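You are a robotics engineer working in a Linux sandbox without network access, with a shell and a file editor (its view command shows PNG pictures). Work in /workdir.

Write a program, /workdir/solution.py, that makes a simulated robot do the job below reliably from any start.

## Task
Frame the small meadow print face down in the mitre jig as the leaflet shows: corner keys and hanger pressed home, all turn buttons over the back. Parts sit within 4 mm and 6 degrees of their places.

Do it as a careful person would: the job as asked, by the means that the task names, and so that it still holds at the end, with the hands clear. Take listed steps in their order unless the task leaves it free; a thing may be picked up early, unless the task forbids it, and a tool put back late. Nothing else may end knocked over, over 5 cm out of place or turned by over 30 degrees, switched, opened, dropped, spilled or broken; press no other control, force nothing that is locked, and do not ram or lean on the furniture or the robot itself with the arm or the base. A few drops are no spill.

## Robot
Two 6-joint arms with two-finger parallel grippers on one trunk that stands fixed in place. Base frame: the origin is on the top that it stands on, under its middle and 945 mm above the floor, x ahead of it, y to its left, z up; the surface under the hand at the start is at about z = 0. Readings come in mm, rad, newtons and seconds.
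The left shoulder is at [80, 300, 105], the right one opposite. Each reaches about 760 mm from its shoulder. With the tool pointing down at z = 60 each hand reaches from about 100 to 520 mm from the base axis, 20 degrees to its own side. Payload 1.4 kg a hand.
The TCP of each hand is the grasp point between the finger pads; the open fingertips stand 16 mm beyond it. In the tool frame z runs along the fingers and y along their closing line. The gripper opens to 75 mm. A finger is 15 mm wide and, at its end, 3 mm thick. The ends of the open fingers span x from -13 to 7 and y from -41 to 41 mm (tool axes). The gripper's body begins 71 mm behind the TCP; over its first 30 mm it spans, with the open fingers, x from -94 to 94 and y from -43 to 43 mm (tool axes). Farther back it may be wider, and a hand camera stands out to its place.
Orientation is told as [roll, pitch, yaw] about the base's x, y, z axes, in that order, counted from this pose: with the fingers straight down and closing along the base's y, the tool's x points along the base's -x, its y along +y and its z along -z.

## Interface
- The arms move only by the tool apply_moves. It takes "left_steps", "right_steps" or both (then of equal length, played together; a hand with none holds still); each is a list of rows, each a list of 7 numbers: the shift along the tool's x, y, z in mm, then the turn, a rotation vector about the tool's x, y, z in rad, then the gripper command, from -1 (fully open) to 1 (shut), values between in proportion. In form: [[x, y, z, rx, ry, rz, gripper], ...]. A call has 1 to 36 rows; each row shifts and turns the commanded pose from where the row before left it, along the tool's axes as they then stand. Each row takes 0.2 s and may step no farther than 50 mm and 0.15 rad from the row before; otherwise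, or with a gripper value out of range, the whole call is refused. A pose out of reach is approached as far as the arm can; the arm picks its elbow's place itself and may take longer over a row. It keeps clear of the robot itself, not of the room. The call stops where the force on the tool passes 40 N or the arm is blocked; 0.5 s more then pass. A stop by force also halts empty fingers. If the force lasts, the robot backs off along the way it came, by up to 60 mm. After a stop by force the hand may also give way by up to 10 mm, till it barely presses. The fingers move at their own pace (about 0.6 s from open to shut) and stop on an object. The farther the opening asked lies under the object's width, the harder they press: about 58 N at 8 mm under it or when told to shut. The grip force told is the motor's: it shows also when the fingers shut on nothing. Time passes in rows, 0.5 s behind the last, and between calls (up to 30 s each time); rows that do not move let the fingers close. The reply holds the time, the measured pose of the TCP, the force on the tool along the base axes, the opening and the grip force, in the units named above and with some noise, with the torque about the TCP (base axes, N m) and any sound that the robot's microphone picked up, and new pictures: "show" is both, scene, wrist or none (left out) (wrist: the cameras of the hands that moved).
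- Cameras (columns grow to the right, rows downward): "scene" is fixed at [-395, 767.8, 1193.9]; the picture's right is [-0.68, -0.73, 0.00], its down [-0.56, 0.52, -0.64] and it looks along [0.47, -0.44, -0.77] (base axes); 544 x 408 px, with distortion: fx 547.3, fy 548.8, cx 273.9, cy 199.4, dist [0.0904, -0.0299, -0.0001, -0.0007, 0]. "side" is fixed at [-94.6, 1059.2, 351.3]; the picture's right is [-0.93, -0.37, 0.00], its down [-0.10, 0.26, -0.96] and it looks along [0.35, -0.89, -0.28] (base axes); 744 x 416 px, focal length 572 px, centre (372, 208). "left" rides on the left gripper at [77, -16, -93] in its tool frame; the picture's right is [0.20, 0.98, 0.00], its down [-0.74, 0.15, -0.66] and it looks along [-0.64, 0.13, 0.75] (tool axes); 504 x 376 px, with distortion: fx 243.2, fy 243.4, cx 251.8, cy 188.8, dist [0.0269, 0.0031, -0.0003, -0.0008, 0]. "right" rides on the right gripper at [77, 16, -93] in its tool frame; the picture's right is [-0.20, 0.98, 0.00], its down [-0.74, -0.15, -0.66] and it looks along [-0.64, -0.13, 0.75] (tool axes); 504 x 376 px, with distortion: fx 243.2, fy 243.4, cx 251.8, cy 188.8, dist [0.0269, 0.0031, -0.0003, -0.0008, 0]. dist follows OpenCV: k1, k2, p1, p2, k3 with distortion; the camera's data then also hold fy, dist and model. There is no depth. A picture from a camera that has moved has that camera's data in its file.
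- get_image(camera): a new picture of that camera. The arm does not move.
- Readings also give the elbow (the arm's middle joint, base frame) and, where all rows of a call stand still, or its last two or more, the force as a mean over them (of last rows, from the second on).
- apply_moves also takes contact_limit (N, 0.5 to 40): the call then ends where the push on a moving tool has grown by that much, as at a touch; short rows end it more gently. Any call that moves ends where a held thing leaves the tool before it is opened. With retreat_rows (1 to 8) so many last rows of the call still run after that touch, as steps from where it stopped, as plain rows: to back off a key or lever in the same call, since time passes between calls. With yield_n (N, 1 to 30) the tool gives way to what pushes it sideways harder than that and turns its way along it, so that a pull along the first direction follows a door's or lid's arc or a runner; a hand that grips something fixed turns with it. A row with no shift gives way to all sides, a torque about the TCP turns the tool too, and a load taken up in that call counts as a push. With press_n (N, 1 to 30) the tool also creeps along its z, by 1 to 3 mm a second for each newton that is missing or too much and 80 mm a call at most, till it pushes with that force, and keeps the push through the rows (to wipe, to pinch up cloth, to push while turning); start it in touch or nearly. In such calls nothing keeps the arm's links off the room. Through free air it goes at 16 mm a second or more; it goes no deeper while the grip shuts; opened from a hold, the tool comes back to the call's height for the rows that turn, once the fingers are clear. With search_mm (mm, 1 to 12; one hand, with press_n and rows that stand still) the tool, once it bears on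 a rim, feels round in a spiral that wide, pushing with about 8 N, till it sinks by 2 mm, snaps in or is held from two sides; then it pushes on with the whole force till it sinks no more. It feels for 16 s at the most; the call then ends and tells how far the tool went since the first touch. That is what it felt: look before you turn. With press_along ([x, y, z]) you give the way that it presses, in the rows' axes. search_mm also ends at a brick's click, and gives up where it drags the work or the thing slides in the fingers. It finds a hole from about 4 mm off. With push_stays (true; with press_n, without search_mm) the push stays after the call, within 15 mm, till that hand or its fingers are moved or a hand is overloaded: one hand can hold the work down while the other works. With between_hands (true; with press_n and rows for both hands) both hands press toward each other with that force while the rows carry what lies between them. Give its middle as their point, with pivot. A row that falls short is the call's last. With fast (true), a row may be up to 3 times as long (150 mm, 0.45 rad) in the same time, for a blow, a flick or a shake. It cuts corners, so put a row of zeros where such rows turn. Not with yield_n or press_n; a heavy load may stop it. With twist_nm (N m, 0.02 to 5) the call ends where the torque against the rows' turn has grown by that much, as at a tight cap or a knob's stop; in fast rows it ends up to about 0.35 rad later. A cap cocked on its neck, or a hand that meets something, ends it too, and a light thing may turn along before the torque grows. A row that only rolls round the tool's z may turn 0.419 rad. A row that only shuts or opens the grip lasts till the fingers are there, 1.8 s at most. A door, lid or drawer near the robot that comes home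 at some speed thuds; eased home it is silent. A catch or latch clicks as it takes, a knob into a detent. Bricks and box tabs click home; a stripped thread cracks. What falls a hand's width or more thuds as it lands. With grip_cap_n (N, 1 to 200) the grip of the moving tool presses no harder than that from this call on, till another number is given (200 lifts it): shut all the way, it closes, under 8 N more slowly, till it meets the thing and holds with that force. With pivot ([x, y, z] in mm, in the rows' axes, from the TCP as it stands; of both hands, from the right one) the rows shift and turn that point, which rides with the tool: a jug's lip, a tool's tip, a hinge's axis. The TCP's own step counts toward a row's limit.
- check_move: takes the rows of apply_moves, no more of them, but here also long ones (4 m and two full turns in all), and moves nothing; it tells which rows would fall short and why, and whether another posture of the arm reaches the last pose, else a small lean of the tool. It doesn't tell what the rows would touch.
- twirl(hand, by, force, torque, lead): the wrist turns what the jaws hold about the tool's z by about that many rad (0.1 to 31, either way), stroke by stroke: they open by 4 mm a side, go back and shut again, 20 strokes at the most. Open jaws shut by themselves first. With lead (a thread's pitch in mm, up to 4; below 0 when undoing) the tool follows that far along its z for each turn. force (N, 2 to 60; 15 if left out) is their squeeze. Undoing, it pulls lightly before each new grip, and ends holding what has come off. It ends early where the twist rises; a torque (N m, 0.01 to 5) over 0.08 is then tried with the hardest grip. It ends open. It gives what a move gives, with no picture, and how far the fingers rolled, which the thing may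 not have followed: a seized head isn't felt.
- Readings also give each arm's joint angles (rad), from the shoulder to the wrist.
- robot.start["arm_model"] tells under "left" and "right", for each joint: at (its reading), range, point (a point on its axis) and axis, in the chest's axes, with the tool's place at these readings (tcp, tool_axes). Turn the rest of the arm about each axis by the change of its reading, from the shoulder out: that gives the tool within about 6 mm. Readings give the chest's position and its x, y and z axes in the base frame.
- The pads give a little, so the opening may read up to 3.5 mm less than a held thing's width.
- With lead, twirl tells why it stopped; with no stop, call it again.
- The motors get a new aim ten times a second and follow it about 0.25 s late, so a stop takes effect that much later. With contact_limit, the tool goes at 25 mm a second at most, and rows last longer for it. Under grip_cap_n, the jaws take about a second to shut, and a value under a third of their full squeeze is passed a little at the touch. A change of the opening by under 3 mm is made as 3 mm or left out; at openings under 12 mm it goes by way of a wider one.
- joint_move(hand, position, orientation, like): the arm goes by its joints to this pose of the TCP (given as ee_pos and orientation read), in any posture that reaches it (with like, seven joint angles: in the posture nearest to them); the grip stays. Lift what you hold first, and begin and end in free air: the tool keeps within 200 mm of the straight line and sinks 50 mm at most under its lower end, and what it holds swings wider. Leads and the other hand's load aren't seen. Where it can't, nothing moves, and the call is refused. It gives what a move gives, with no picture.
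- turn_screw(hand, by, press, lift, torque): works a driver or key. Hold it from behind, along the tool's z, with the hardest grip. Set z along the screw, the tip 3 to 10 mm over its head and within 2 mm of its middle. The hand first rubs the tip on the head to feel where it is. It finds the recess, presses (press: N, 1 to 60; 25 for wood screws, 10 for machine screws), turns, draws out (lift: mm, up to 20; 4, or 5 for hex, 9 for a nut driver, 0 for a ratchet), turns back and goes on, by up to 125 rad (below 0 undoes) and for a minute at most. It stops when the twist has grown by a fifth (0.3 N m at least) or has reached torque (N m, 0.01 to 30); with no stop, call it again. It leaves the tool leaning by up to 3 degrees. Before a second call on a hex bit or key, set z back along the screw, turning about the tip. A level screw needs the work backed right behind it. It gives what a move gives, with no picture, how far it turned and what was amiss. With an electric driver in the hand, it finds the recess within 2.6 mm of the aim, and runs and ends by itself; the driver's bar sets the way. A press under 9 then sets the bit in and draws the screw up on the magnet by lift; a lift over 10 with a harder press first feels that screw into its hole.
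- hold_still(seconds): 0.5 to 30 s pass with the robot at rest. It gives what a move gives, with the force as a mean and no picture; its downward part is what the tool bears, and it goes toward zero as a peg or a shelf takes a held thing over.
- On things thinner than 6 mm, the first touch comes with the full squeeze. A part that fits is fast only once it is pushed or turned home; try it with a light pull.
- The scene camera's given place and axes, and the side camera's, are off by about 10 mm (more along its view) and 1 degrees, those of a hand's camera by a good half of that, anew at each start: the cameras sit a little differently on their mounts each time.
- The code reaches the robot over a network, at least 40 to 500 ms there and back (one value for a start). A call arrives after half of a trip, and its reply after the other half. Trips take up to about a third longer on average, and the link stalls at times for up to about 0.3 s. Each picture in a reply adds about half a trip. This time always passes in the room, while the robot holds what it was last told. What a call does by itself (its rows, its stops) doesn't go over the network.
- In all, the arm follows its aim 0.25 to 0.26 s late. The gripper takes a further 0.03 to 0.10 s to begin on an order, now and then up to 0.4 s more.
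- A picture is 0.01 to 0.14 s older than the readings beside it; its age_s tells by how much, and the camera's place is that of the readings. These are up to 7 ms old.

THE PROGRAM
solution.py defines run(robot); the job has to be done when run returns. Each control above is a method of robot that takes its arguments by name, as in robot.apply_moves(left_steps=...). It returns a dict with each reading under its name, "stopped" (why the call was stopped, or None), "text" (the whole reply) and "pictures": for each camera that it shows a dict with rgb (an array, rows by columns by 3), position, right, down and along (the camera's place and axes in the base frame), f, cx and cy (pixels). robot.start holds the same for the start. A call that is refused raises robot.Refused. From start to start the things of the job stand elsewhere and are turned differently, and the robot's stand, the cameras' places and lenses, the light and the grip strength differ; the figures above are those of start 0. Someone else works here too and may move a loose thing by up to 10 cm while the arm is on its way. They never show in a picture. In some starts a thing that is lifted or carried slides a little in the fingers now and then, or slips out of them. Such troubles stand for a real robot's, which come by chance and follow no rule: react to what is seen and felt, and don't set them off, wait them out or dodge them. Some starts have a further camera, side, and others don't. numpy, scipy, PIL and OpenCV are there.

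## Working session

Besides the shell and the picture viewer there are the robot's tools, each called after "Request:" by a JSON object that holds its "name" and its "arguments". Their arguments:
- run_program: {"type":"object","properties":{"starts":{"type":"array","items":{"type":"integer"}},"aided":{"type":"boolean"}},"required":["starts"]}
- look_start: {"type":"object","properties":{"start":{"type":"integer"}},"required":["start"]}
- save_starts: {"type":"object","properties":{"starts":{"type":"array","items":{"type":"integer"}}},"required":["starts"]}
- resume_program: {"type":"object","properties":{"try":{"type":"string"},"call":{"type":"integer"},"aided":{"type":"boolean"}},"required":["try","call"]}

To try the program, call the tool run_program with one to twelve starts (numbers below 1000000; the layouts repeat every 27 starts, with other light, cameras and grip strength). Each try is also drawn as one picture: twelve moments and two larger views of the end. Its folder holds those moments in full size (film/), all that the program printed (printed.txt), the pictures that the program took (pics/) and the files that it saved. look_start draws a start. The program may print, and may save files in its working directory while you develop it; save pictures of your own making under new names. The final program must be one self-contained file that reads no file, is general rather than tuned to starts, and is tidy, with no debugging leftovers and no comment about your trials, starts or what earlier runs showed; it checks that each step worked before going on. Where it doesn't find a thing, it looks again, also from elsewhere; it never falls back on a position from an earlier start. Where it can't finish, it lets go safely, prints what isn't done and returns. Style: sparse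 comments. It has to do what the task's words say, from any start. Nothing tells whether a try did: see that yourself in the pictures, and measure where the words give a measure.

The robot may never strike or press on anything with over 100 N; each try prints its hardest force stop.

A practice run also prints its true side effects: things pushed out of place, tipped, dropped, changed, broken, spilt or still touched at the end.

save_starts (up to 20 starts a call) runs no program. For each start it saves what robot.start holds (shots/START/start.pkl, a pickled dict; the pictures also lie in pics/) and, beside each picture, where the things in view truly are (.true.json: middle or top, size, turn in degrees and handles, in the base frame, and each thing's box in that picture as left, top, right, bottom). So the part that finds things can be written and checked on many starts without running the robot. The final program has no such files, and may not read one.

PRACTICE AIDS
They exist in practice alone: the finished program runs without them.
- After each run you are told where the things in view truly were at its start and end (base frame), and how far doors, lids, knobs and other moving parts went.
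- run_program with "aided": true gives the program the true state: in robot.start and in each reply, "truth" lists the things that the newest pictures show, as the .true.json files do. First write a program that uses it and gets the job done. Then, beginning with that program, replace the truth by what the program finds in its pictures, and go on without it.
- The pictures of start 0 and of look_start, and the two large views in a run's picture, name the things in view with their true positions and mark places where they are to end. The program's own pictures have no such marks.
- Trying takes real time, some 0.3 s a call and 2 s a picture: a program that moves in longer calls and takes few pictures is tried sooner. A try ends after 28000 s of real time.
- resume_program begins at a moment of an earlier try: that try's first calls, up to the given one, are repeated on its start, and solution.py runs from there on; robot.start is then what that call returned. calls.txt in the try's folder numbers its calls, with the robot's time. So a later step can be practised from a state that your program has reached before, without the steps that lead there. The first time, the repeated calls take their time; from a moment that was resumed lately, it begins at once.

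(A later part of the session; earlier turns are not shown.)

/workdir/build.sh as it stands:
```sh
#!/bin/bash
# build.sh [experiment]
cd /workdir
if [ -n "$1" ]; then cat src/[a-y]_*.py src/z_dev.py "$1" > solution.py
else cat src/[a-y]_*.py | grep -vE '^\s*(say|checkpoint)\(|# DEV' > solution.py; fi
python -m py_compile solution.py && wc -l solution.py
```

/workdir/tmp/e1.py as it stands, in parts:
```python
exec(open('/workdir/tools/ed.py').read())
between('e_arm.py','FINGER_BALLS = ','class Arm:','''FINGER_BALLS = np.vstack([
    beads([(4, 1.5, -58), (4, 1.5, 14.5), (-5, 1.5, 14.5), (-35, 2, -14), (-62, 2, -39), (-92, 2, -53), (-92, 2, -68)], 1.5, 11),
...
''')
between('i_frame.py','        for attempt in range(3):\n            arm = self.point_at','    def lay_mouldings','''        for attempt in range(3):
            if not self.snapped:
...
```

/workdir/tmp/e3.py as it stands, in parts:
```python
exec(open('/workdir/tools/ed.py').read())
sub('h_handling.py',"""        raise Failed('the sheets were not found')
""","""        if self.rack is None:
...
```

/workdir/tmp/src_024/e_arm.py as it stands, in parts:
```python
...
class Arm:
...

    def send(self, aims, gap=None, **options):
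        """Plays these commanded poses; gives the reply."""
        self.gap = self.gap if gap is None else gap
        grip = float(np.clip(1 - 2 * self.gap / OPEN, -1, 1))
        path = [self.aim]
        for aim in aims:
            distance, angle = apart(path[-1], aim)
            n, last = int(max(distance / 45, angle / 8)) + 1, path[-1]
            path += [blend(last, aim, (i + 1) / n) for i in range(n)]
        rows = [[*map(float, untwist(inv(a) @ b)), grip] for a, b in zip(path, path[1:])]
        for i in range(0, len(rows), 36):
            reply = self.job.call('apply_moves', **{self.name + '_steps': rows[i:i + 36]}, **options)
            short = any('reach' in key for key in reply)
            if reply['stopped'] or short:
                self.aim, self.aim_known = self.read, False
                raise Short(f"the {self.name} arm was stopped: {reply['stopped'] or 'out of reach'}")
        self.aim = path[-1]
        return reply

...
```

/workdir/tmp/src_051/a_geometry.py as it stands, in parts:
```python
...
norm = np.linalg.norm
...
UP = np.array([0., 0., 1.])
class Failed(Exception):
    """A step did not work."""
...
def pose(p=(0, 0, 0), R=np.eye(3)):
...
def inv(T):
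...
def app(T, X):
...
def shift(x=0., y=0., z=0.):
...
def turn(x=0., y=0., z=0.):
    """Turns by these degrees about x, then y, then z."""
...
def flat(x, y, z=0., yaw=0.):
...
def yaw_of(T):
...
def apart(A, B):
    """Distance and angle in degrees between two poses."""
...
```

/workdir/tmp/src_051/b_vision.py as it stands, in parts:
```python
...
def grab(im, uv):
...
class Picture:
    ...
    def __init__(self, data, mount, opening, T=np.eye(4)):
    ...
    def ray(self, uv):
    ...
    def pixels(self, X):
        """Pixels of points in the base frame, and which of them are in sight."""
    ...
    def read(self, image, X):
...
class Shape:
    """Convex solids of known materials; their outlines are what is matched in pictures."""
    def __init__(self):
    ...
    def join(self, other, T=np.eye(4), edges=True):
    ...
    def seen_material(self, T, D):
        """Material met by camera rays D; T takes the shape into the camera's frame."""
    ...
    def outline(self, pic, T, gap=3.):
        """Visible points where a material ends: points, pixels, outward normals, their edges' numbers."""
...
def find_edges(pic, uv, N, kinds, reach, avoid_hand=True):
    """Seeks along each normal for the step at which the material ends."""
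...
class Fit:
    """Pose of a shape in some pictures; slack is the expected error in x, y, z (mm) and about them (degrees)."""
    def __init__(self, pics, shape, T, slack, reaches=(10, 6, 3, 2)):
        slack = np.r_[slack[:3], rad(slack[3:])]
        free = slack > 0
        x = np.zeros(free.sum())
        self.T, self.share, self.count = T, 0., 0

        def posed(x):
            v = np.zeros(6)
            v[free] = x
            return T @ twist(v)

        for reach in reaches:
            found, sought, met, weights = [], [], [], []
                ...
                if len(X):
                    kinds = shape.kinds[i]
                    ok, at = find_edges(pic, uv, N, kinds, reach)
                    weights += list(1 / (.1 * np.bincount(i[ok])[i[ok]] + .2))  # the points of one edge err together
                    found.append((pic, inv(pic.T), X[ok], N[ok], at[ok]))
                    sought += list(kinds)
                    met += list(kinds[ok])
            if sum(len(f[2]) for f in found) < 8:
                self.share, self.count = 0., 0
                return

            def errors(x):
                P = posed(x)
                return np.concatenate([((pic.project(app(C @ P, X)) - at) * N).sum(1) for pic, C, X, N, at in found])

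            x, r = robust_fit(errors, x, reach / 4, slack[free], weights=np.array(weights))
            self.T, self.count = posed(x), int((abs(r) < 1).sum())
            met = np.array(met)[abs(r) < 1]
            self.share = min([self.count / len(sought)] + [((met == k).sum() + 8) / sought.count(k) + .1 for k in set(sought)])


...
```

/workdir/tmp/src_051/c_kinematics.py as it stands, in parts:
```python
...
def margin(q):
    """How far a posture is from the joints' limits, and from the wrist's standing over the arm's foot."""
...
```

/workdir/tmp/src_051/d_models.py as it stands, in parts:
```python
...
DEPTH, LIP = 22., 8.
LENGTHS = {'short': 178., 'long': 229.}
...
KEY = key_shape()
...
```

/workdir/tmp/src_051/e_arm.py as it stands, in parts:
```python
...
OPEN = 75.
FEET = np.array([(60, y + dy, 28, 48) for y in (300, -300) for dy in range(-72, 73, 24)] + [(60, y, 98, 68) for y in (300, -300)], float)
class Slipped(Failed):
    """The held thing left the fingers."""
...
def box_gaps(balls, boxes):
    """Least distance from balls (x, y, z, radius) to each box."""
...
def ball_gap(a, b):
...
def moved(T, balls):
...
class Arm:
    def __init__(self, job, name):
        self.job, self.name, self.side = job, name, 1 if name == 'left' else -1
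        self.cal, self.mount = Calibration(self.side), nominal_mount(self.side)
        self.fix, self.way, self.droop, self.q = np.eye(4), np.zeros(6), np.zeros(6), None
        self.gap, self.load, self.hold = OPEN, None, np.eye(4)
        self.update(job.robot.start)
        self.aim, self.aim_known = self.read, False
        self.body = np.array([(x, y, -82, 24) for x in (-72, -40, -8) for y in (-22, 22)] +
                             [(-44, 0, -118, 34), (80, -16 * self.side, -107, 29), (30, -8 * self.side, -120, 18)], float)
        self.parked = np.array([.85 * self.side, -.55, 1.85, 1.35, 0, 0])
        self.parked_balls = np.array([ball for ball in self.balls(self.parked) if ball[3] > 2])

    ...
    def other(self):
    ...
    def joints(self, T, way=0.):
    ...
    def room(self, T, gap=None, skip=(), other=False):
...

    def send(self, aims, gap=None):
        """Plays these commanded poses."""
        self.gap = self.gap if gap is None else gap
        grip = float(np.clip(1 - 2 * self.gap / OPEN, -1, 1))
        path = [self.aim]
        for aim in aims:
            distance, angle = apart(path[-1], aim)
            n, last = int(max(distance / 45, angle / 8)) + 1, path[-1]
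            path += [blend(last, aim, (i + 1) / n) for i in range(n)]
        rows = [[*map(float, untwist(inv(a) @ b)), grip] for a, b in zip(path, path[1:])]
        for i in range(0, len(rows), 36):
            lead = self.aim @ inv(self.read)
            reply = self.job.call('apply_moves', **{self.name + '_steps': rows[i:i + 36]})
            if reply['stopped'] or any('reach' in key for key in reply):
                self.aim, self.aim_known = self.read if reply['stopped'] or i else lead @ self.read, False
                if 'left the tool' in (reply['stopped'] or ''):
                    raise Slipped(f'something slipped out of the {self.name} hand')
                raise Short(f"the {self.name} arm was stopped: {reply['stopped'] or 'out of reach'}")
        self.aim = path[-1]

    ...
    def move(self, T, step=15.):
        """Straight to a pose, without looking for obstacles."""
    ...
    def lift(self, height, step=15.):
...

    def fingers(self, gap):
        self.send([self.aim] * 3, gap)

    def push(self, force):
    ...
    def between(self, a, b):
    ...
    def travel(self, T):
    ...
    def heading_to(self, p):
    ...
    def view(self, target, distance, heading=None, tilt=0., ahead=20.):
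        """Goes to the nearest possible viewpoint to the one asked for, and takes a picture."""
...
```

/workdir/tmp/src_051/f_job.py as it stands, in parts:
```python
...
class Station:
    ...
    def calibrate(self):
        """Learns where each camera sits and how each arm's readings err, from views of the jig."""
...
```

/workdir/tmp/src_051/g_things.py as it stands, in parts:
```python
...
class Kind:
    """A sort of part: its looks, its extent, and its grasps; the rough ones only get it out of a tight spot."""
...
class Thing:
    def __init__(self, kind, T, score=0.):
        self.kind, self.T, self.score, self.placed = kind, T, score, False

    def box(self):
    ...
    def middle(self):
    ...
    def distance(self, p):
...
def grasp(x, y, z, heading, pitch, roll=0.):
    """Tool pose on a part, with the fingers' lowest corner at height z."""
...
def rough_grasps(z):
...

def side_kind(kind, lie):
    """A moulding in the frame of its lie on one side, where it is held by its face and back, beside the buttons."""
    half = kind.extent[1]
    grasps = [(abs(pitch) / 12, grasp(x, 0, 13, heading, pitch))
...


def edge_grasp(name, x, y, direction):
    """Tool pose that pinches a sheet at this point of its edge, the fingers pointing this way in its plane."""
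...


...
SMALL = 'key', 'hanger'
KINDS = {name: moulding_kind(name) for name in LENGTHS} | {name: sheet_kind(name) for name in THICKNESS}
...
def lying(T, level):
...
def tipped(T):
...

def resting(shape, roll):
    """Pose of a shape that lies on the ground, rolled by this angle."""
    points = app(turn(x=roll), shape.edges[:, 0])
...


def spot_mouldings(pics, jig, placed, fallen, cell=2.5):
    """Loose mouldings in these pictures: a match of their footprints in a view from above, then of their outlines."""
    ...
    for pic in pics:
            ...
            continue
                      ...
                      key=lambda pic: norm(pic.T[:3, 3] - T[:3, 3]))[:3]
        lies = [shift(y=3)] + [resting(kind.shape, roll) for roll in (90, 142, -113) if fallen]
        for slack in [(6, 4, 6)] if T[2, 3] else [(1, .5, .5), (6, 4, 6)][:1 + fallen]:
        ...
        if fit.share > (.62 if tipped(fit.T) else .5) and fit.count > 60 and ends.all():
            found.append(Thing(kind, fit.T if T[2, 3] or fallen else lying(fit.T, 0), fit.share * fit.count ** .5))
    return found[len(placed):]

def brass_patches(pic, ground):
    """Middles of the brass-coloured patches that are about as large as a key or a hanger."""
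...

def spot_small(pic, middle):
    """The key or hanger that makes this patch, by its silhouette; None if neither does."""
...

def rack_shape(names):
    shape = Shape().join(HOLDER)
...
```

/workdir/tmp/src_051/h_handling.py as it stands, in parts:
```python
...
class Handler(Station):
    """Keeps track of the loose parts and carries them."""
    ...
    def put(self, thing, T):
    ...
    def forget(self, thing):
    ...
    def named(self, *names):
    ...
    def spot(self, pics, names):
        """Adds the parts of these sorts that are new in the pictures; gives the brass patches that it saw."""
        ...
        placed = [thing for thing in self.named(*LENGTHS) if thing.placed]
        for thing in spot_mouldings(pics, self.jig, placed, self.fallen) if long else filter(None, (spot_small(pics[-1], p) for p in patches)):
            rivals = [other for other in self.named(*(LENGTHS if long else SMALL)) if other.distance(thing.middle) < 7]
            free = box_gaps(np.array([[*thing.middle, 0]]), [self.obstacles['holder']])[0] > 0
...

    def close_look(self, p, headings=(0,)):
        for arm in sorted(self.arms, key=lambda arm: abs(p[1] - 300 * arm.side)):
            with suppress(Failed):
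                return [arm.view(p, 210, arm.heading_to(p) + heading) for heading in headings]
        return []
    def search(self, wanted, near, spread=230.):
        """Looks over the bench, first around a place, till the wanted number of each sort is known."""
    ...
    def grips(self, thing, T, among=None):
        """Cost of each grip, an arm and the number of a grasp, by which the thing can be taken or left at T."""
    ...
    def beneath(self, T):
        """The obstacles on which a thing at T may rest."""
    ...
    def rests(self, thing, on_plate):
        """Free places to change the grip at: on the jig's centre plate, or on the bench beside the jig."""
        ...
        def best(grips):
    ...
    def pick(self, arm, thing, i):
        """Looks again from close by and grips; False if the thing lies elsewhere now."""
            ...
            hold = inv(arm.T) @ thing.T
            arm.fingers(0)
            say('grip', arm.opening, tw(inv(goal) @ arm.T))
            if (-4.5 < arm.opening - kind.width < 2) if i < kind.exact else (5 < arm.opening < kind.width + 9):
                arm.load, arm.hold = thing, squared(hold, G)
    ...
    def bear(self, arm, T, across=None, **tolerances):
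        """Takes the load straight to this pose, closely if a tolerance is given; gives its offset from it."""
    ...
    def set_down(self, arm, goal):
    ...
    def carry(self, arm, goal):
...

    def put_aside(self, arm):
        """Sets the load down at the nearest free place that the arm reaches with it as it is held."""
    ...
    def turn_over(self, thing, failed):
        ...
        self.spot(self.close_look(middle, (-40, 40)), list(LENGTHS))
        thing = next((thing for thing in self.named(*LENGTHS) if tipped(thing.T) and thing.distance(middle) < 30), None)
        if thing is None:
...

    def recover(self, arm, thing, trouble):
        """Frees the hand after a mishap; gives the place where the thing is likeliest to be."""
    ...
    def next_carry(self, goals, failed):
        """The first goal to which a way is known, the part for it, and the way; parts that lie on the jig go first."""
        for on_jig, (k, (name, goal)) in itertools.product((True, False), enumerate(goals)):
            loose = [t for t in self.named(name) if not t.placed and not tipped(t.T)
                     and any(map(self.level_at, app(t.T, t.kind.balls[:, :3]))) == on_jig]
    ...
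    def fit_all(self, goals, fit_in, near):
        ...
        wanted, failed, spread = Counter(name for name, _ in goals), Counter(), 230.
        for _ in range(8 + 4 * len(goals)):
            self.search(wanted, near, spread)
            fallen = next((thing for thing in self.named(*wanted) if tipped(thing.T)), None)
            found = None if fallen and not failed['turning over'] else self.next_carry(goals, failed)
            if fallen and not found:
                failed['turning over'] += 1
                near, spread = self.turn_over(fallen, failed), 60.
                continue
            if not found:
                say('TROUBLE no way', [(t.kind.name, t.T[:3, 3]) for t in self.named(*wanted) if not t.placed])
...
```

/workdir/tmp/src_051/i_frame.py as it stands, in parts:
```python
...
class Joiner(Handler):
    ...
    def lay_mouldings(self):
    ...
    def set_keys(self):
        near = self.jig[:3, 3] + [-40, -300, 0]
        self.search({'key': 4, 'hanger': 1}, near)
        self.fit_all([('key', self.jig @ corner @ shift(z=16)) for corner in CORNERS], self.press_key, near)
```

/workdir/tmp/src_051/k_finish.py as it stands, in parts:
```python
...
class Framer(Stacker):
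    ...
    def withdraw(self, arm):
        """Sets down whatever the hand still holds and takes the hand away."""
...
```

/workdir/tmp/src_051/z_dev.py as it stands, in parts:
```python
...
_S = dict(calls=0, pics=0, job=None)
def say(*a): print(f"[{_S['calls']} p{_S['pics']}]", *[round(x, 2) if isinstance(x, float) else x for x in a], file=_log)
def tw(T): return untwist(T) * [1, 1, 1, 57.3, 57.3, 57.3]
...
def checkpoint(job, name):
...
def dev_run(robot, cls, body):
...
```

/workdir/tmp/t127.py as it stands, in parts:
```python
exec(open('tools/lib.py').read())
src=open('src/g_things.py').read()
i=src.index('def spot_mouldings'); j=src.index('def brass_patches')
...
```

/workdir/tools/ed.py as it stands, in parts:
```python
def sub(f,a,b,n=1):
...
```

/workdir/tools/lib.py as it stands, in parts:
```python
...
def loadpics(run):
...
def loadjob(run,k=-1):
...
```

```bash
cd /workdir && echo rough key plans: $(grep -hE '] plan (key|hanger)' runs/04[5-9]*/log.txt runs/052*/log.txt | awk '{for(i=1;i<=NF;i++) if($i=="left"||$i=="right") print $4,$(i+1)}' | awk '($1=="key"&&$2>=10)||($1=="hanger"&&$2>=5)' | sort | uniq -c | tr '\n' ';'); cat > tmp/t_lie.py <<'EOF'
exec(open('tools/lib.py').read())
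import re
def rest(R): return shift(z=abs(R[2,:3])@(9.94,5.44,8))@R@shift(z=-8)
LIES={'up':np.eye(4),'down':turn(x=180),'side':turn(x=90),'end':turn(x=90)@turn(z=90)}
def quality(pic,shape,T):
    X,uv,N,i=shape.outline(pic,inv(pic.T)@T,1.5); ok,at=find_edges(pic,uv,N,shape.kinds[i],2)
    r=((at-uv)*N).sum(1); m=np.median(r[ok]) if ok.any() else 0
    return (np.exp(-.5*((r-m)/.4)**2)*ok).mean()
def judge(pic,middle):
    level,r=0,int(30*pic.f[0]/app(inv(pic.T),middle)[2])
    uv=(pic.pixels(middle[None])[0].round()+np.stack(np.meshgrid(*[np.arange(-r,r+1,1+r//25)]*2),-1)).reshape(-1,2)
    uv=uv[(uv>=0).all(1)&(uv<pic.size).all(1)]; uv=uv[grab(pic.hidden,uv)<.5]
    labels=grab(cv2.connectedComponents((pic.maps['brass']>.5).astype(np.uint8))[1].astype(np.float32),uv)
    close=norm(uv-pic.pixels(middle[None])[0],axis=1)<.35*r
    D,brass=pic.ray(uv),np.isin(labels,labels[close])&(labels>0)
    out={}
    for name,R in LIES.items():
        g=[]
        for yaw in range(0,180,12):
            T=flat(middle[0],middle[1],0,yaw); inside=KEY.seen_material(inv(pic.T)@T@rest(R),D)!='none'
            g.append(((inside&brass).sum()/((inside|brass).sum()+1),yaw))
        for flip in (0,180)[:1+(name in('side','end'))]:
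            fs=[Fit([pic],KEY,flat(middle[0],middle[1],0,yaw+flip)@rest(R),[3,3,3,.5,.5,.5] if 0 else np.r_[abs(R[:3,:3].T)@[4,4,2],abs(R[:3,:3].T)@[.5,.5,12]],(5,3,2,2)) for o,yaw in sorted(g)[-2:]]
            f=max(fs,key=lambda f:quality(pic,KEY,f.T)); out[name+'+'*(flip>0)]=(round(f.share,2),round(quality(pic,KEY,f.T),2),round(yaw_of(f.T@inv(rest(R)))))
    return out
if __name__=='__main__':
  for s in 131,134,136,137:
    P=loadpics(f'050_start{s}')
    for l in open(f'runs/050_start{s}/log.txt'):
        m=re.match(r'\[\d+ p(\d+)\] DROP key \S+ \S+ \[(.*)\]',l)
        if not m: continue
        n=int(m[1]); at=np.array(m[2].split(),float)
        for k in n+2,n+3:
            p=P[k]; ps=sorted(brass_patches(p,lambda pic,uv:0.),key=lambda q:norm(q[:2]-at[:2]))
            o=judge(p,ps[0]); b=max(o,key=lambda k:o[k][1])
            print(s,k,round(norm(ps[0]-p.T[:3,3])),b,o[b][2],'|',' '.join(f'{k} {v[0]:.2f}/{v[1]:.2f}' for k,v in o.items()))
EOF
python tmp/t_lie.py
```

```text
rough key plans: 4 hanger 10; 1 hanger 11; 2 hanger 119; 1 hanger 12; 1 hanger 14; 4 hanger 15; 1 hanger 16; 1 hanger 19; 2 hanger 20; 1 hanger 24; 1 hanger 26; 1 hanger 29; 1 hanger 49; 1 hanger 5; 7 hanger 55; 1 hanger 80; 11 key 10; 7 key 11; 1 key 12; 2 key 14; 1 key 34; 1 key 46; 1 key 55; 11 key 60; 1 key 61; 2 key 64; 1 key 78; 1 key 79; 1 key 84; 5 key 88; 3 key 96;
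131 55 233 side 65 | up 0.65/0.48 down 0.69/0.43 side 0.92/0.83 side+ 0.96/0.63 end 0.62/0.38 end+ 0.52/0.37
131 56 221 side 64 | up 0.53/0.37 down 0.50/0.38 side 1.00/0.90 side+ 0.93/0.75 end 0.56/0.52 end+ 0.64/0.50
131 65 224 side+ -174 | up 0.64/0.32 down 0.57/0.32 side 0.61/0.31 side+ 0.73/0.58 end 0.70/0.55 end+ 0.74/0.51
131 66 260 up 45 | up 0.36/0.23 down 0.30/0.22 side 0.25/0.15 side+ 0.00/0.10 end 0.00/0.04 end+ 0.00/0.05
131 70 209 side 103 | up 0.44/0.30 down 0.64/0.49 side 0.86/0.70 side+ 0.89/0.54 end 0.52/0.33 end+ 0.72/0.30
131 71 218 side 103 | up 0.67/0.65 down 0.79/0.65 side 1.00/0.82 side+ 0.96/0.75 end 0.61/0.50 end+ 0.66/0.44
131 75 213 side+ -80 | up 0.53/0.31 down 0.47/0.37 side 0.86/0.68 side+ 0.96/0.81 end 0.76/0.45 end+ 0.76/0.49
131 76 225 side+ -80 | up 0.71/0.47 down 0.71/0.64 side 1.00/0.74 side+ 1.00/0.83 end 0.48/0.26 end+ 0.62/0.38
134 61 211 up 144 | up 0.88/0.78 down 0.89/0.77 side 0.31/0.23 side+ 0.33/0.22 end 0.35/0.27 end+ 0.44/0.24
134 62 208 up 143 | up 1.00/0.88 down 1.00/0.82 side 0.55/0.41 side+ 0.57/0.31 end 0.37/0.29 end+ 0.30/0.15
134 71 211 up 142 | up 0.94/0.88 down 0.95/0.86 side 0.29/0.18 side+ 0.33/0.18 end 0.21/0.15 end+ 0.28/0.20
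134 72 242 up 144 | up 0.96/0.84 down 1.00/0.77 side 0.86/0.62 side+ 0.85/0.53 end 0.33/0.22 end+ 0.33/0.29
134 76 205 up 45 | up 1.00/0.91 down 1.00/0.82 side 0.55/0.40 side+ 0.47/0.48 end 0.41/0.29 end+ 0.36/0.21
134 77 230 up 44 | up 1.00/0.91 down 1.00/0.88 side 0.32/0.25 side+ 0.42/0.35 end 0.52/0.29 end+ 0.57/0.30
134 81 231 up 104 | up 1.00/0.90 down 1.00/0.87 side 0.61/0.32 side+ 0.52/0.29 end 0.38/0.22 end+ 0.43/0.23
134 82 261 down 102 | up 0.91/0.72 down 0.92/0.73 side 0.45/0.26 side+ 0.43/0.29 end 0.38/0.25 end+ 0.43/0.25
136 61 220 side+ -43 | up 0.52/0.36 down 0.50/0.34 side 0.85/0.65 side+ 1.00/0.78 end 0.69/0.47 end+ 0.64/0.60
136 62 242 side+ -43 | up 0.90/0.61 down 0.96/0.68 side 0.95/0.76 side+ 0.95/0.83 end 0.43/0.29 end+ 0.48/0.30
136 66 228 side 46 | up 0.71/0.44 down 0.76/0.56 side 0.79/0.71 side+ 0.76/0.60 end 0.67/0.40 end+ 0.38/0.25
136 67 219 side 44 | up 0.50/0.31 down 0.54/0.31 side 0.92/0.70 side+ 0.92/0.64 end 0.48/0.30 end+ 0.50/0.25
136 71 203 up 156 | up 1.00/0.89 down 1.00/0.88 side 0.67/0.45 side+ 0.54/0.32 end 0.30/0.21 end+ 0.22/0.19
136 72 206 up 156 | up 1.00/0.96 down 1.00/0.96 side 0.41/0.25 side+ 0.37/0.25 end 0.36/0.29 end+ 0.38/0.27
136 81 198 side 132 | up 0.59/0.43 down 0.64/0.45 side 0.75/0.65 side+ 0.71/0.56 end 0.52/0.41 end+ 0.56/0.43
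136 82 206 side 132 | up 0.39/0.27 down 0.46/0.28 side 1.00/0.78 side+ 1.00/0.69 end 0.52/0.42 end+ 0.46/0.41
137 76 216 side 91 | up 0.44/0.26 down 0.39/0.28 side 0.85/0.74 side+ 0.70/0.57 end 0.59/0.38 end+ 0.55/0.36
137 77 252 up 66 | up 1.00/0.83 down 1.00/0.74 side 0.92/0.46 side+ 0.91/0.50 end 0.47/0.28 end+ 0.35/0.14
137 81 207 down 101 | up 0.94/0.70 down 0.97/0.71 side 0.34/0.25 side+ 0.35/0.23 end 0.40/0.25 end+ 0.38/0.22
137 82 263 side+ -82 | up 0.80/0.67 down 0.86/0.72 side 0.90/0.74 side+ 0.89/0.75 end 0.33/0.31 end+ 0.45/0.32
137 86 216 up 137 | up 1.00/0.89 down 1.00/0.87 side 0.58/0.42 side+ 0.52/0.33 end 0.39/0.25 end+ 0.43/0.31
137 87 215 up 135 | up 0.93/0.82 down 0.90/0.82 side 0.60/0.28 side+ 0.48/0.28 end 0.46/0.27 end+ 0.48/0.28
137 91 224 side 178 | up 0.56/0.39 down 0.63/0.42 side 0.74/0.49 side+ 0.81/0.49 end 0.58/0.42 end+ 0.56/0.40
137 92 208 side 0 | up 0.59/0.39 down 0.70/0.46 side 0.81/0.63 side+ 0.81/0.63 end 0.60/0.37 end+ 0.50/0.39
```

```bash
cd /workdir && grep -hA6 "] tipping" runs/049*/log.txt runs/050*/log.txt | grep "] grip" | cut -c1-40; python - <<'EOF'
exec(open('tools/ed.py').read())
# vision
sub('b_vision.py',"self.T, self.share, self.count = T, 0., 0","self.T, self.share, self.count, self.closeness = T, 0., 0, 0.")
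sub('b_vision.py',"""                self.share, self.count = 0., 0
""","""                self.share, self.count, self.closeness = 0., 0, 0.
""")
sub('b_vision.py',"""            met = np.array(met)[abs(r) < 1]
""","""            self.closeness = np.exp(-.5 * ((r - np.median(r)) / .4) ** 2).sum() / len(sought)
            met = np.array(met)[abs(r) < 1]
""")
# things
sub('g_things.py',"""    def __init__(self, kind, T, score=0.):
        self.kind, self.T, self.score, self.placed = kind, T, score, False
""","""    def __init__(self, kind, T, score=0., doubtful=False):
        self.kind, self.T, self.score, self.placed = kind, T, score, False
        self.doubtful = doubtful  # it may have fallen over
""")
between('g_things.py',"def side_kind(kind, lie):","def edge_grasp(",'''def fallen_moulding(thing):
    """A moulding on its side as a sort of its own, held by face and back, and the frame of that lie, with y towards its face."""
    kind, half, side = thing.kind, thing.kind.extent[1], np.sign(thing.T[2, 1])
    excess = max(0, np.degrees(np.arcsin(-thing.T[2, 2])) - 26)  # the closing fingers turn it by this much
    lie = shift(z=DEPTH / 2) @ turn(x=-(90 + excess) * side) @ flat(0, 0, -15, 90 - 90 * side)
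    grasps = [(abs(pitch) / 12, grasp(x * side, 0, 13, heading, pitch))
              for x in ((8,) if kind.name == 'long' else (-28, 44)) for heading in (0, 180) for pitch in (0, 12, 25, 38, -10)]
    shape, balls = Shape().join(kind.shape, inv(lie)), moved(inv(lie), kind.balls)
    return Kind(kind.name, shape, (-half, half, -11, 11, 0, 30), balls, DEPTH, grasps), thing.T @ lie


def fallen_key(thing):
    """The same for a key, which is held along the axis that it has to turn about; y points to its foot, unless that is on top."""
    foot = thing.T[:3, 1] if thing.T[2, 2] < -.7 else -thing.T[:3, 2]
    T = flat(*thing.middle, np.degrees(np.arctan2(-foot[0], foot[1])))
    x, y, z = abs(T[:3, :3].T @ thing.T[:3, :3]) @ (10, 5.5, 8)
    T = T @ shift(z=-z)
    grasps = [(0, grasp(0, y - 5, 2, heading, pitch)) for heading, pitch in ((90, 42), (-90, -35))]
    shape, balls = Shape().join(KEY, inv(T) @ thing.T), moved(inv(T) @ thing.T, thing.kind.balls)
    return Kind('key', shape, (-x, x, -y, y, 0, 2 * z), balls, 2 * x, grasps, rough_grasps(2)), T


''')
between('g_things.py',"def resting(shape, roll):","def spot_mouldings(",'''def resting(shape, turned):
    """Pose of a shape that lies on the ground, turned like this."""
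    points = app(turned, shape.edges[:, 0])
    body = points[shape.kinds == shape.kinds[0]]
    return shift(*-(body.min(0) + body.max(0))[:2] / 2, -points[:, 2].min()) @ turned


''')
sub('g_things.py',"resting(kind.shape, roll) for roll","resting(kind.shape, turn(x=roll)) for roll")
sub('g_things.py',"lying(fit.T, 0), fit.share * fit.count ** .5))","lying(fit.T, 0), fit.share * fit.count ** .5, tipped(fit.T)))")
between('g_things.py',"def spot_small(pic, middle):","def rack_shape(",'''def small_fits(pic, middle, fallen):
    """Fit, sort and lie of the keys and hangers whose silhouettes match this patch best."""
    level, r = middle[2] - 7, int(30 * pic.f[0] / app(inv(pic.T), middle)[2])
    uv = (pic.pixels(middle[None])[0].round() + np.stack(np.meshgrid(*[np.arange(-r, r + 1, 1 + r // 25)] * 2), -1)).reshape(-1, 2)
    uv = uv[(uv >= 0).all(1) & (uv < pic.size).all(1)]
    uv = uv[grab(pic.hidden, uv) < .5]
    labels = grab(cv2.connectedComponents((pic.maps['brass'] > .5).astype(np.uint8))[1].astype(np.float32), uv)
    close = norm(uv - pic.pixels(middle[None])[0], axis=1) < .35 * r
    D, brass = pic.ray(uv), np.isin(labels, labels[close]) & (labels > 0)
    lies = [(KINDS[name], np.eye(4)) for name in SMALL]
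    lies += [(KINDS['key'], resting(KEY, turned)) for turned in (turn(x=90), turn(y=90)) if fallen]
    guesses = []
    for kind, lie in lies:
        shape = Shape().join(kind.shape, lie)
        for yaw in range(0, 360 // len(kind.turns), 12):
            T = flat(middle[0], middle[1], level, yaw) @ shift(-np.mean(kind.extent[:2]) * .7)
            inside = shape.seen_material(inv(pic.T) @ T, D) != 'none'
            guesses.append(((inside & brass).sum() / ((inside | brass).sum() + 1), shape, T, kind, lie))
    return [(Fit([pic], shape, T, [4, 4, .5, .5, .5, 12], (5, 3, 2, 2)), kind, lie)
            for overlap, shape, T, kind, lie in sorted(guesses, key=lambda g: -g[0])[:3 * len(lies)] if overlap > .5]


def spot_small(pic, middle, fallen):
    """The key or hanger that makes this patch; None if neither does."""
    fits = small_fits(pic, middle, fallen)
    if fits:
        fit, kind, lie = max(fits, key=lambda f: f[0].share)
        if fit.share > .7 and fit.count > 14:
            return Thing(kind, lying(fit.T, middle[2] - 7) @ lie, fit.share * fit.count ** .5, fallen and kind.name == 'key')


def examine_key(pics, middle):
    """The key that makes this patch in the last of some close pictures; its chamfer tells its foot from its head."""
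    options = []
    for fit, kind, lie in small_fits(pics[-1], middle, True):
        for lie in (lie, lie @ shift(z=16) @ turn(x=180)) if kind.name == 'key' else ():
            fits = [Fit([pic], Shape().join(KEY, lie), fit.T, [3, 3, 2, .5, .5, 3], (4, 3, 2, 2)) for pic in pics]
            options.append((np.mean([fit.closeness for fit in fits]) - .02 * tipped(lie), lying(fits[-1].T, middle[2] - 7) @ lie))
    score, T = max(options, key=lambda option: option[0], default=(0, None))
    say('examined', sorted([(round(s, 2), T[2, 2].round()) for s, T in options])[-5:])
    return Thing(KINDS['key'], T, 99., tipped(T)) if score > .4 else None


''')
# handling
sub('h_handling.py',"""        for thing in spot_mouldings(pics, self.jig, placed, self.fallen) if long else filter(None, (spot_small(pics[-1], p) for p in patches)):
""","""        small = filter(None, (spot_small(pics[-1], p, self.fallen) for p in patches))
        for thing in spot_mouldings(pics, self.jig, placed, self.fallen) if long else small:
""")
sub('h_handling.py',"""    def close_look(self, p, headings=(0,)):""","""    def close_look(self, p, headings=(0,), distance=210, tilt=0):""")
sub('h_handling.py',"arm.view(p, 210, arm.heading_to(p) + heading)","arm.view(p, distance, arm.heading_to(p) + heading, tilt)")
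sub('h_handling.py',"""            arm.fingers(0)
            say('grip', arm.opening, tw(inv(goal) @ arm.T))
""","""            arm.fingers(0, gently=kind.name == 'key' and i >= kind.exact)  # a key that is squeezed by its corners may shoot out
            say('grip', arm.opening, tw(inv(goal) @ arm.T), self.reply[arm.name + '_gripper_force'])
""")
sub('h_handling.py',"(5 < arm.opening < kind.width + 9)","(5 < arm.opening < max(kind.width + 9, 27))")
between('h_handling.py',"    def put_aside(self, arm):","    def recover(",'''    def put_aside(self, arm, suits=lambda T: True):
        """Sets the load down at the nearest free place that the arm reaches with it as it is held."""
        thing = arm.load
        for T in sorted(self.rests(thing, True) + self.rests(thing, False), key=lambda T: sum(apart(T, arm.T @ arm.hold))):
            tool = T @ inv(arm.hold)
            if min(margin(arm.joints(shift(z=z) @ tool)) for z in (0, 30)) > .08 and \\
                    arm.room(tool, thing.kind.width + 12, self.beneath(T)) > 3 and suits(T):
                self.carry(arm, T)
                return self.set_down(arm, T)
        raise Failed(f'there is no place for the {thing.kind.name}')

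    def examine(self, thing):
        """Looks closely at a part that may have fallen over; gives it as it lies if it has."""
        middle = thing.middle
        self.forget(thing)
        if thing.kind.name == 'key':
            pics = self.close_look(middle, (-50, 50, 0), 160, 15)
            patches = [p for pic in pics[-1:] for p in brass_patches(pic, self.ground) if norm(p - middle) < 20]
            key = examine_key(pics, min(patches, key=lambda p: norm(p - middle))) if patches else None
            if key:
                self.put(key, key.T)
        else:
            self.spot(self.close_look(middle, (-40, 40)), list(LENGTHS))
        return next((thing for thing in self.things if thing.doubtful and thing.score and tipped(thing.T) and thing.distance(middle) < 30), None)

    def tipping(self, thing, costs):
        """Of these grips on a fallen part, one that can lean it so far that it drops upright; the pose for that, and the way out."""
        kind, places = thing.kind, self.rests(thing, False) + self.rests(thing, True)
        leans, height = ((77, 71), .5) if kind.name == 'key' else ((64, 56), 4)
        for lean, (arm, i) in itertools.product(leans, sorted((grip for grip in costs if grip[1] < kind.exact), key=costs.get)):
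            for T in sorted(places, key=lambda T: sum(apart(T, thing.T))):
                end = T @ shift(0, -kind.extent[5] / 2, height) @ turn(x=-lean) @ shift(y=-kind.extent[3])
                tool, out = end @ kind.grasps[i][1], pose(34 * T[:3, 1] + 2 * UP)
                if min(margin(arm.joints(shift(z=z) @ P)) for P in (tool, out @ tool) for z in (0, 45)) > .06 and \\
                        min(arm.room(shift(z=7) @ P, kind.width + 13, ('low', thing)) for P in (tool, out @ tool)) > 2:
                    return arm, i, end, out

    def tip(self, arm, end, out):
        thing = arm.load
        arm.travel(shift(z=45) @ end @ inv(arm.hold))
        self.bear(arm, shift(z=7) @ end, 2, height=2, angle=2, tries=3)
        self.bear(arm, end, 2, height=1.5, angle=2, tries=2)
        arm.fingers(thing.kind.width + 13)
        arm.load, thing.T = None, end
        arm.move(out @ arm.T, 4)
        arm.lift(45)

    def turn_over(self, thing, failed):
        """Gives a fallen part a quarter turn, or moves it to where there is room for that; gives where it is then."""
        thing.kind, T = fallen_key(thing) if thing.kind.name == 'key' else fallen_moulding(thing)
        self.put(thing, T)
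        costs = {grip: cost + 6 * failed['fallen', grip] for grip, cost in self.grips(thing, T).items()}
        exact = list(itertools.product(self.arms, range(thing.kind.exact)))
        if costs:
            arm, i, *way = self.tipping(thing, costs) or min(costs, key=costs.get)
            failed['fallen', (arm, i)] += 1
            say('tipping', thing.T[:3, 3], yaw_of(thing.T), thing.kind.extent, arm.name, i, way and (way[0][:3, 3], yaw_of(way[0])))
            try:
                if self.pick(arm, thing, i):
                    if way:
                        self.tip(arm, *way)
                    else:
                        self.put_aside(arm, lambda T: self.grips(thing, T, exact))
            except Failed as trouble:
                say('TROUBLE', trouble)
                self.recover(arm, thing, trouble)
        if thing in self.things:
            self.forget(thing)
        return thing.middle

''')
sub('h_handling.py',"if thing.doubtful and thing.score and tipped(thing.T) and","if tipped(thing.T) and")
sub('h_handling.py',"not t.placed and not tipped(t.T)","not t.placed and not t.doubtful")
sub('h_handling.py',"""            fallen = next((thing for thing in self.named(*wanted) if tipped(thing.T)), None)
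            found = None if fallen and not failed['turning over'] else self.next_carry(goals, failed)
            if fallen and not found:
                failed['turning over'] += 1
                near, spread = self.turn_over(fallen, failed), 60.
                continue
""","""            doubtful = [thing for thing in self.named(*wanted) if thing.doubtful]
            found = None if doubtful and not failed['turning over'] else self.next_carry(goals, failed)
            if doubtful and not found:
                thing = doubtful[failed['turning over'] % len(doubtful)]
                failed['turning over'] += 1
                near, spread, thing = thing.middle, 60., self.examine(thing)
                if thing:
                    near = self.turn_over(thing, failed)
                continue
""")
sub('h_handling.py',"range(8 + 4 * len(goals))","range(8 + 5 * len(goals))")
sub('i_frame.py',"""        self.search({'key': 4, 'hanger': 1}, near)
""","""        self.fallen = False
        self.search({'key': 4, 'hanger': 1}, near)
        self.fallen = True  # a key that has to be sought again may have been knocked over
""")
# arm
sub('e_arm.py',"""    def send(self, aims, gap=None):""","""    def send(self, aims, gap=None, **options):""")
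sub('e_arm.py',"**{self.name + '_steps': rows[i:i + 36]})","**{self.name + '_steps': rows[i:i + 36]}, **options)")
sub('e_arm.py',"""    def fingers(self, gap):
        self.send([self.aim] * 3, gap)
""","""    def fingers(self, gap, gently=False):
        options = {'grip_cap_n': 14 if gently else 200} if gently or self.gentle else {}
        self.gentle = gently
        self.send([self.aim] * (6 if gently else 3), gap, **options)
""")
sub('e_arm.py',"self.gap, self.load, self.hold = OPEN, None, np.eye(4)","self.gap, self.gentle, self.load, self.hold = OPEN, False, None, np.eye(4)")
EOF
./build.sh; python tools/unused.py
```

```text
[155 p36] grip 21.4 [-0.84 -0.05 -0.21 -
[317 p62] grip 21.6 [-0.3   0.38  0.26 -
[377 p73] grip 21.6 [-1.16  0.04  0.8   
[165 p39] grip 21.5 [ 0.14  0.86  0.68 -
[286 p55] grip 21.2 [-0.02  0.42  0.3   
[309 p59] grip 24.0 [-0.92  0.26 -3.65  
[338 p64] grip 21.5 [-0.43  0.64  0.28 -
[111 p27] grip 21.1 [-0.18 -0.23  0.74  
[586 p143] grip 21.4 [-0.28  0.19  0.12 
[142 p35] grip 28.6 [-0.61  1.51 -0.03 -
[170 p41] grip 28.7 [ 1.14  0.68  0.16 -
[228 p56] grip 28.6 [-0.31  0.46  0.27 -
[117 p29] grip 21.3 [ 0.93  0.36  0.5  -
[141 p33] grip 21.3 [-0.48 -0.3   0.38  
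[192 p37] grip 21.4 [ 0.19  0.36  0.41 -
[110 p27] grip 21.3 [ 0.73 -0.23 -0.15  
[244 p49] grip 21.2 [-0.97  2.04 -0.72 -
2253 solution.py
unused def run
longest 145 27
```

```bash
cd /workdir && python - <<'EOF'
exec(open('tools/ed.py').read())
sub('h_handling.py',"if (-4.5 < arm.opening - kind.width < 2) if i < kind.exact else (5 < arm.opening < max(kind.width + 9, 27)):",
 "if (-4.5 < arm.opening - kind.width < 2) if i < kind.exact and not thing.doubtful else (5 < arm.opening < kind.width + 9):")
sub('h_handling.py',"spot_small(pics[-1], p, self.fallen) for","spot_small(pics[-1], p, self.fallen and 'key' in names) for")
sub('h_handling.py',"""        return next((thing for thing in self.things if tipped(thing.T) and thing.distance(middle) < 30), None)""",
"""        return next((other for other in self.named(thing.kind.name) if tipped(other.T) and other.distance(middle) < 20), None)""")
EOF
cat > tmp/t_tip3.py <<'EOF'
exec(open('tools/lib.py').read())
rng=np.random.default_rng(0)
FLIP=shift(z=16)@turn(x=180)
for run in '052_start153','052_start148':
    job=loadjob(run,1)
    for t in job.things: t.doubtful=False
    stat=Counter(); t0=time.time()
    for n in range(45):
        x,y=rng.uniform((120,-480),(420,-170))+[0,job.jig[1,3]]
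        lie=[resting(KEY,turn(x=90)),resting(KEY,turn(x=90))@FLIP,FLIP,resting(KEY,turn(y=90))][[0,1,0,1,2,3][n%6]]
        thing=Thing(KINDS['key'],flat(x,y,0,rng.uniform(0,360))@lie,1,True); K=thing.T
        if box_gaps(moved(K,thing.kind.balls),[b for k,b in job.obstacles.items() if k not in('bench','low')]).min()<0 or ball_gap(moved(K,thing.kind.balls),FEET)<0: continue
        thing.kind,T=fallen_key(thing); job.put(thing,T)
        costs=job.grips(thing,T); w=job.tipping(thing,costs); exact=list(itertools.product(job.arms,range(2)))
        if w:
            E=w[2]@inv(T)@K; low=app(E,KEY.edges[:,0])[:,2].min()
            stat['tip']+=1
            if n<12: print(n%6,T[:3,3],w[0].name,w[1],w[2][:3,3],'up',E[2,2].round(2),'low',low.round(1),'tips',app(w[2]@thing.kind.grasps[w[1]][1],[(5.5,0,16),(-6,0,16)])[:,2])
        elif costs:
            arm,i=min(costs,key=costs.get); hold=inv(thing.kind.grasps[i][1])
            ok=sum(min(margin(arm.joints(shift(z=z)@P@inv(hold))) for z in (0,30))>.08 and arm.room(P@inv(hold),32,job.beneath(P)+(thing,))>3 and bool(job.grips(thing,P,exact)) for P in job.rests(thing,True)+job.rests(thing,False))
            stat['aside' if ok else 'no place']+=1
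        else: stat['no grip']+=1; print('no grip',T[:3,3])
        job.forget(thing)
    print(run,stat,round(time.time()-t0))
EOF
python tmp/t_tip3.py; cat > tmp/t_lie2.py <<'EOF'
exec(open('tools/lib.py').read())
import re
say=lambda *a: print('    ',str(a[1]).replace('np.float64','')[:120])
for s in 131,134,136,137:
    P=loadpics(f'050_start{s}')
    for l in open(f'runs/050_start{s}/log.txt'):
        m=re.match(r'\[\d+ p(\d+)\] DROP (key|hanger) \S+ \S+ \[(.*)\]',l)
        if not m: continue
        n=int(m[1]); at=np.array(m[3].split(),float); pics=[P[n+2],P[n+3]]
        p=sorted(brass_patches(pics[-1],lambda pic,uv:0.),key=lambda q:norm(q[:2]-at[:2]))[0]
        t=spot_small(pics[-1],p,True); k=examine_key(pics,p) if m[2]=='key' else None
        print(s,n,m[2],'spot',t and (t.kind.name,t.T[2,2].round(),round(t.score,1)),'examine',k and (k.middle.round(),k.T[:3,2].round(1)))
EOF
python tmp/t_lie2.py | grep -v '^    '
```

```text
1 [ 124.96 -113.27   -0.06] right 1 [242.49 -78.6    8.29] up 0.97 low 0.8 tips [ 2.88 10.57]
5 [172.7  -97.8   -0.06] right 0 [ 247.68 -164.5     8.29] up 0.97 low 0.8 tips [9.83 3.24]
0 [ 209.91 -234.36   -0.06] right 1 [ 246.51 -229.11    8.29] up 0.97 low 0.8 tips [ 2.88 10.57]
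052_start153 Counter({'aside': 21, 'tip': 11}) 9
0 [ 243.87 -311.56   -0.06] right 0 [ 238.84 -347.64    8.29] up 0.97 low 0.8 tips [9.83 3.24]
no grip [ 315.78 -480.28   -0.06]
2 [ 137.84 -447.14   -0.06] right 0 [ 241.06 -418.09    8.29] up 0.97 low 0.8 tips [9.83 3.24]
no grip [ 384.03 -313.35   -0.06]
no grip [ 418.21 -323.01   -0.06]
052_start148 Counter({'aside': 21, 'tip': 10, 'no grip': 3}) 8
131 53 key spot ('key', np.float64(0.0), 5.7) examine (array([273., -69.,   5.]), array([ 0.9, -0.4,  0. ]))
131 58 hanger spot ('hanger', np.float64(1.0), 9.6) examine None
131 63 key spot None examine None
131 68 key spot ('key', np.float64(0.0), 5.1) examine (array([ 335., -295.,    5.]), array([1. , 0.2, 0. ]))
131 73 key spot ('key', np.float64(0.0), 5.1) examine (array([ 464., -390.,    5.]), array([-1. , -0.2, -0. ]))
134 59 key spot ('key', np.float64(1.0), 6.6) examine (array([ 218., -245.,    8.]), array([0., 0., 1.]))
134 64 hanger spot ('hanger', np.float64(1.0), 9.6) examine None
134 69 key spot ('key', np.float64(1.0), 4.9) examine (array([ 218., -245.,    8.]), array([0., 0., 1.]))
134 74 key spot ('key', np.float64(1.0), 5.1) examine (array([ 288., -315.,    8.]), array([0., 0., 1.]))
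134 79 key spot ('key', np.float64(1.0), 4.1) examine (array([ 319., -221.,    8.]), array([0., 0., 1.]))
136 59 key spot ('key', np.float64(0.0), 4.7) examine (array([ 357., -275.,    5.]), array([-0.7, -0.7, -0. ]))
136 64 key spot ('key', np.float64(0.0), 4.8) examine (array([ 270., -260.,    5.]), array([ 0.7, -0.7,  0. ]))
136 69 key spot ('key', np.float64(1.0), 5.3) examine (array([ 263., -474.,    8.]), array([0., 0., 1.]))
136 74 hanger spot ('hanger', np.float64(1.0), 9.6) examine None
136 79 key spot ('key', np.float64(0.0), 5.4) examine (array([ 186., -494.,    5.]), array([0.7, 0.7, 0. ]))
137 69 hanger spot None examine None
137 74 key spot ('key', np.float64(1.0), 4.5) examine (array([ 337., -473.,    8.]), array([0., 0., 1.]))
137 79 key spot ('key', np.float64(0.0), 4.1) examine (array([ 388., -489.,    8.]), array([ 0.,  0., -1.]))
137 84 key spot ('key', np.float64(1.0), 5.1) examine (array([ 125., -156.,    8.]), array([0., 0., 1.]))
137 89 key spot ('key', np.float64(0.0), 4.2) examine (array([ 384., -226.,    5.]), array([-0.,  1., -0.]))
```

```bash
cd /workdir && cat > dev/x53.py <<'EOF'
_pick = Handler.pick
_drops = Counter()
def _dropping(self, arm, thing, i):
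    ok = _pick(self, arm, thing, i)
    n = sum(t.placed for t in self.things)
    if ok and thing.kind.name == 'key' and not thing.doubtful and _drops[n] < 1 and n != 5:
        _drops[n] += 1
        a = _S['rng'].choice([-20, 20, 12, -12])
        with suppress(Failed): arm.move(shift(z=-25) @ arm.T @ turn(y=a))
        say('DROP', thing.kind.name, a, arm.T[:3, 3]); arm.fingers(50)
        raise Slipped('dropped')
    return ok
Handler.pick = _dropping
def body(job):
    _S['most'] = 170; _S['rng'] = np.random.default_rng(int(abs(job.reply['left_ee_pos'][0]) * 10))
    job.calibrate(); job.lay_mouldings(); checkpoint(job, 'laid')
    try: job.set_keys(); print('keyed')
    finally:
        for arm in job.arms: job.withdraw(arm)
def run(robot): dev_run(robot, Framer, body)
EOF
./build.sh dev/x53.py
```

```text
2382 solution.py
```

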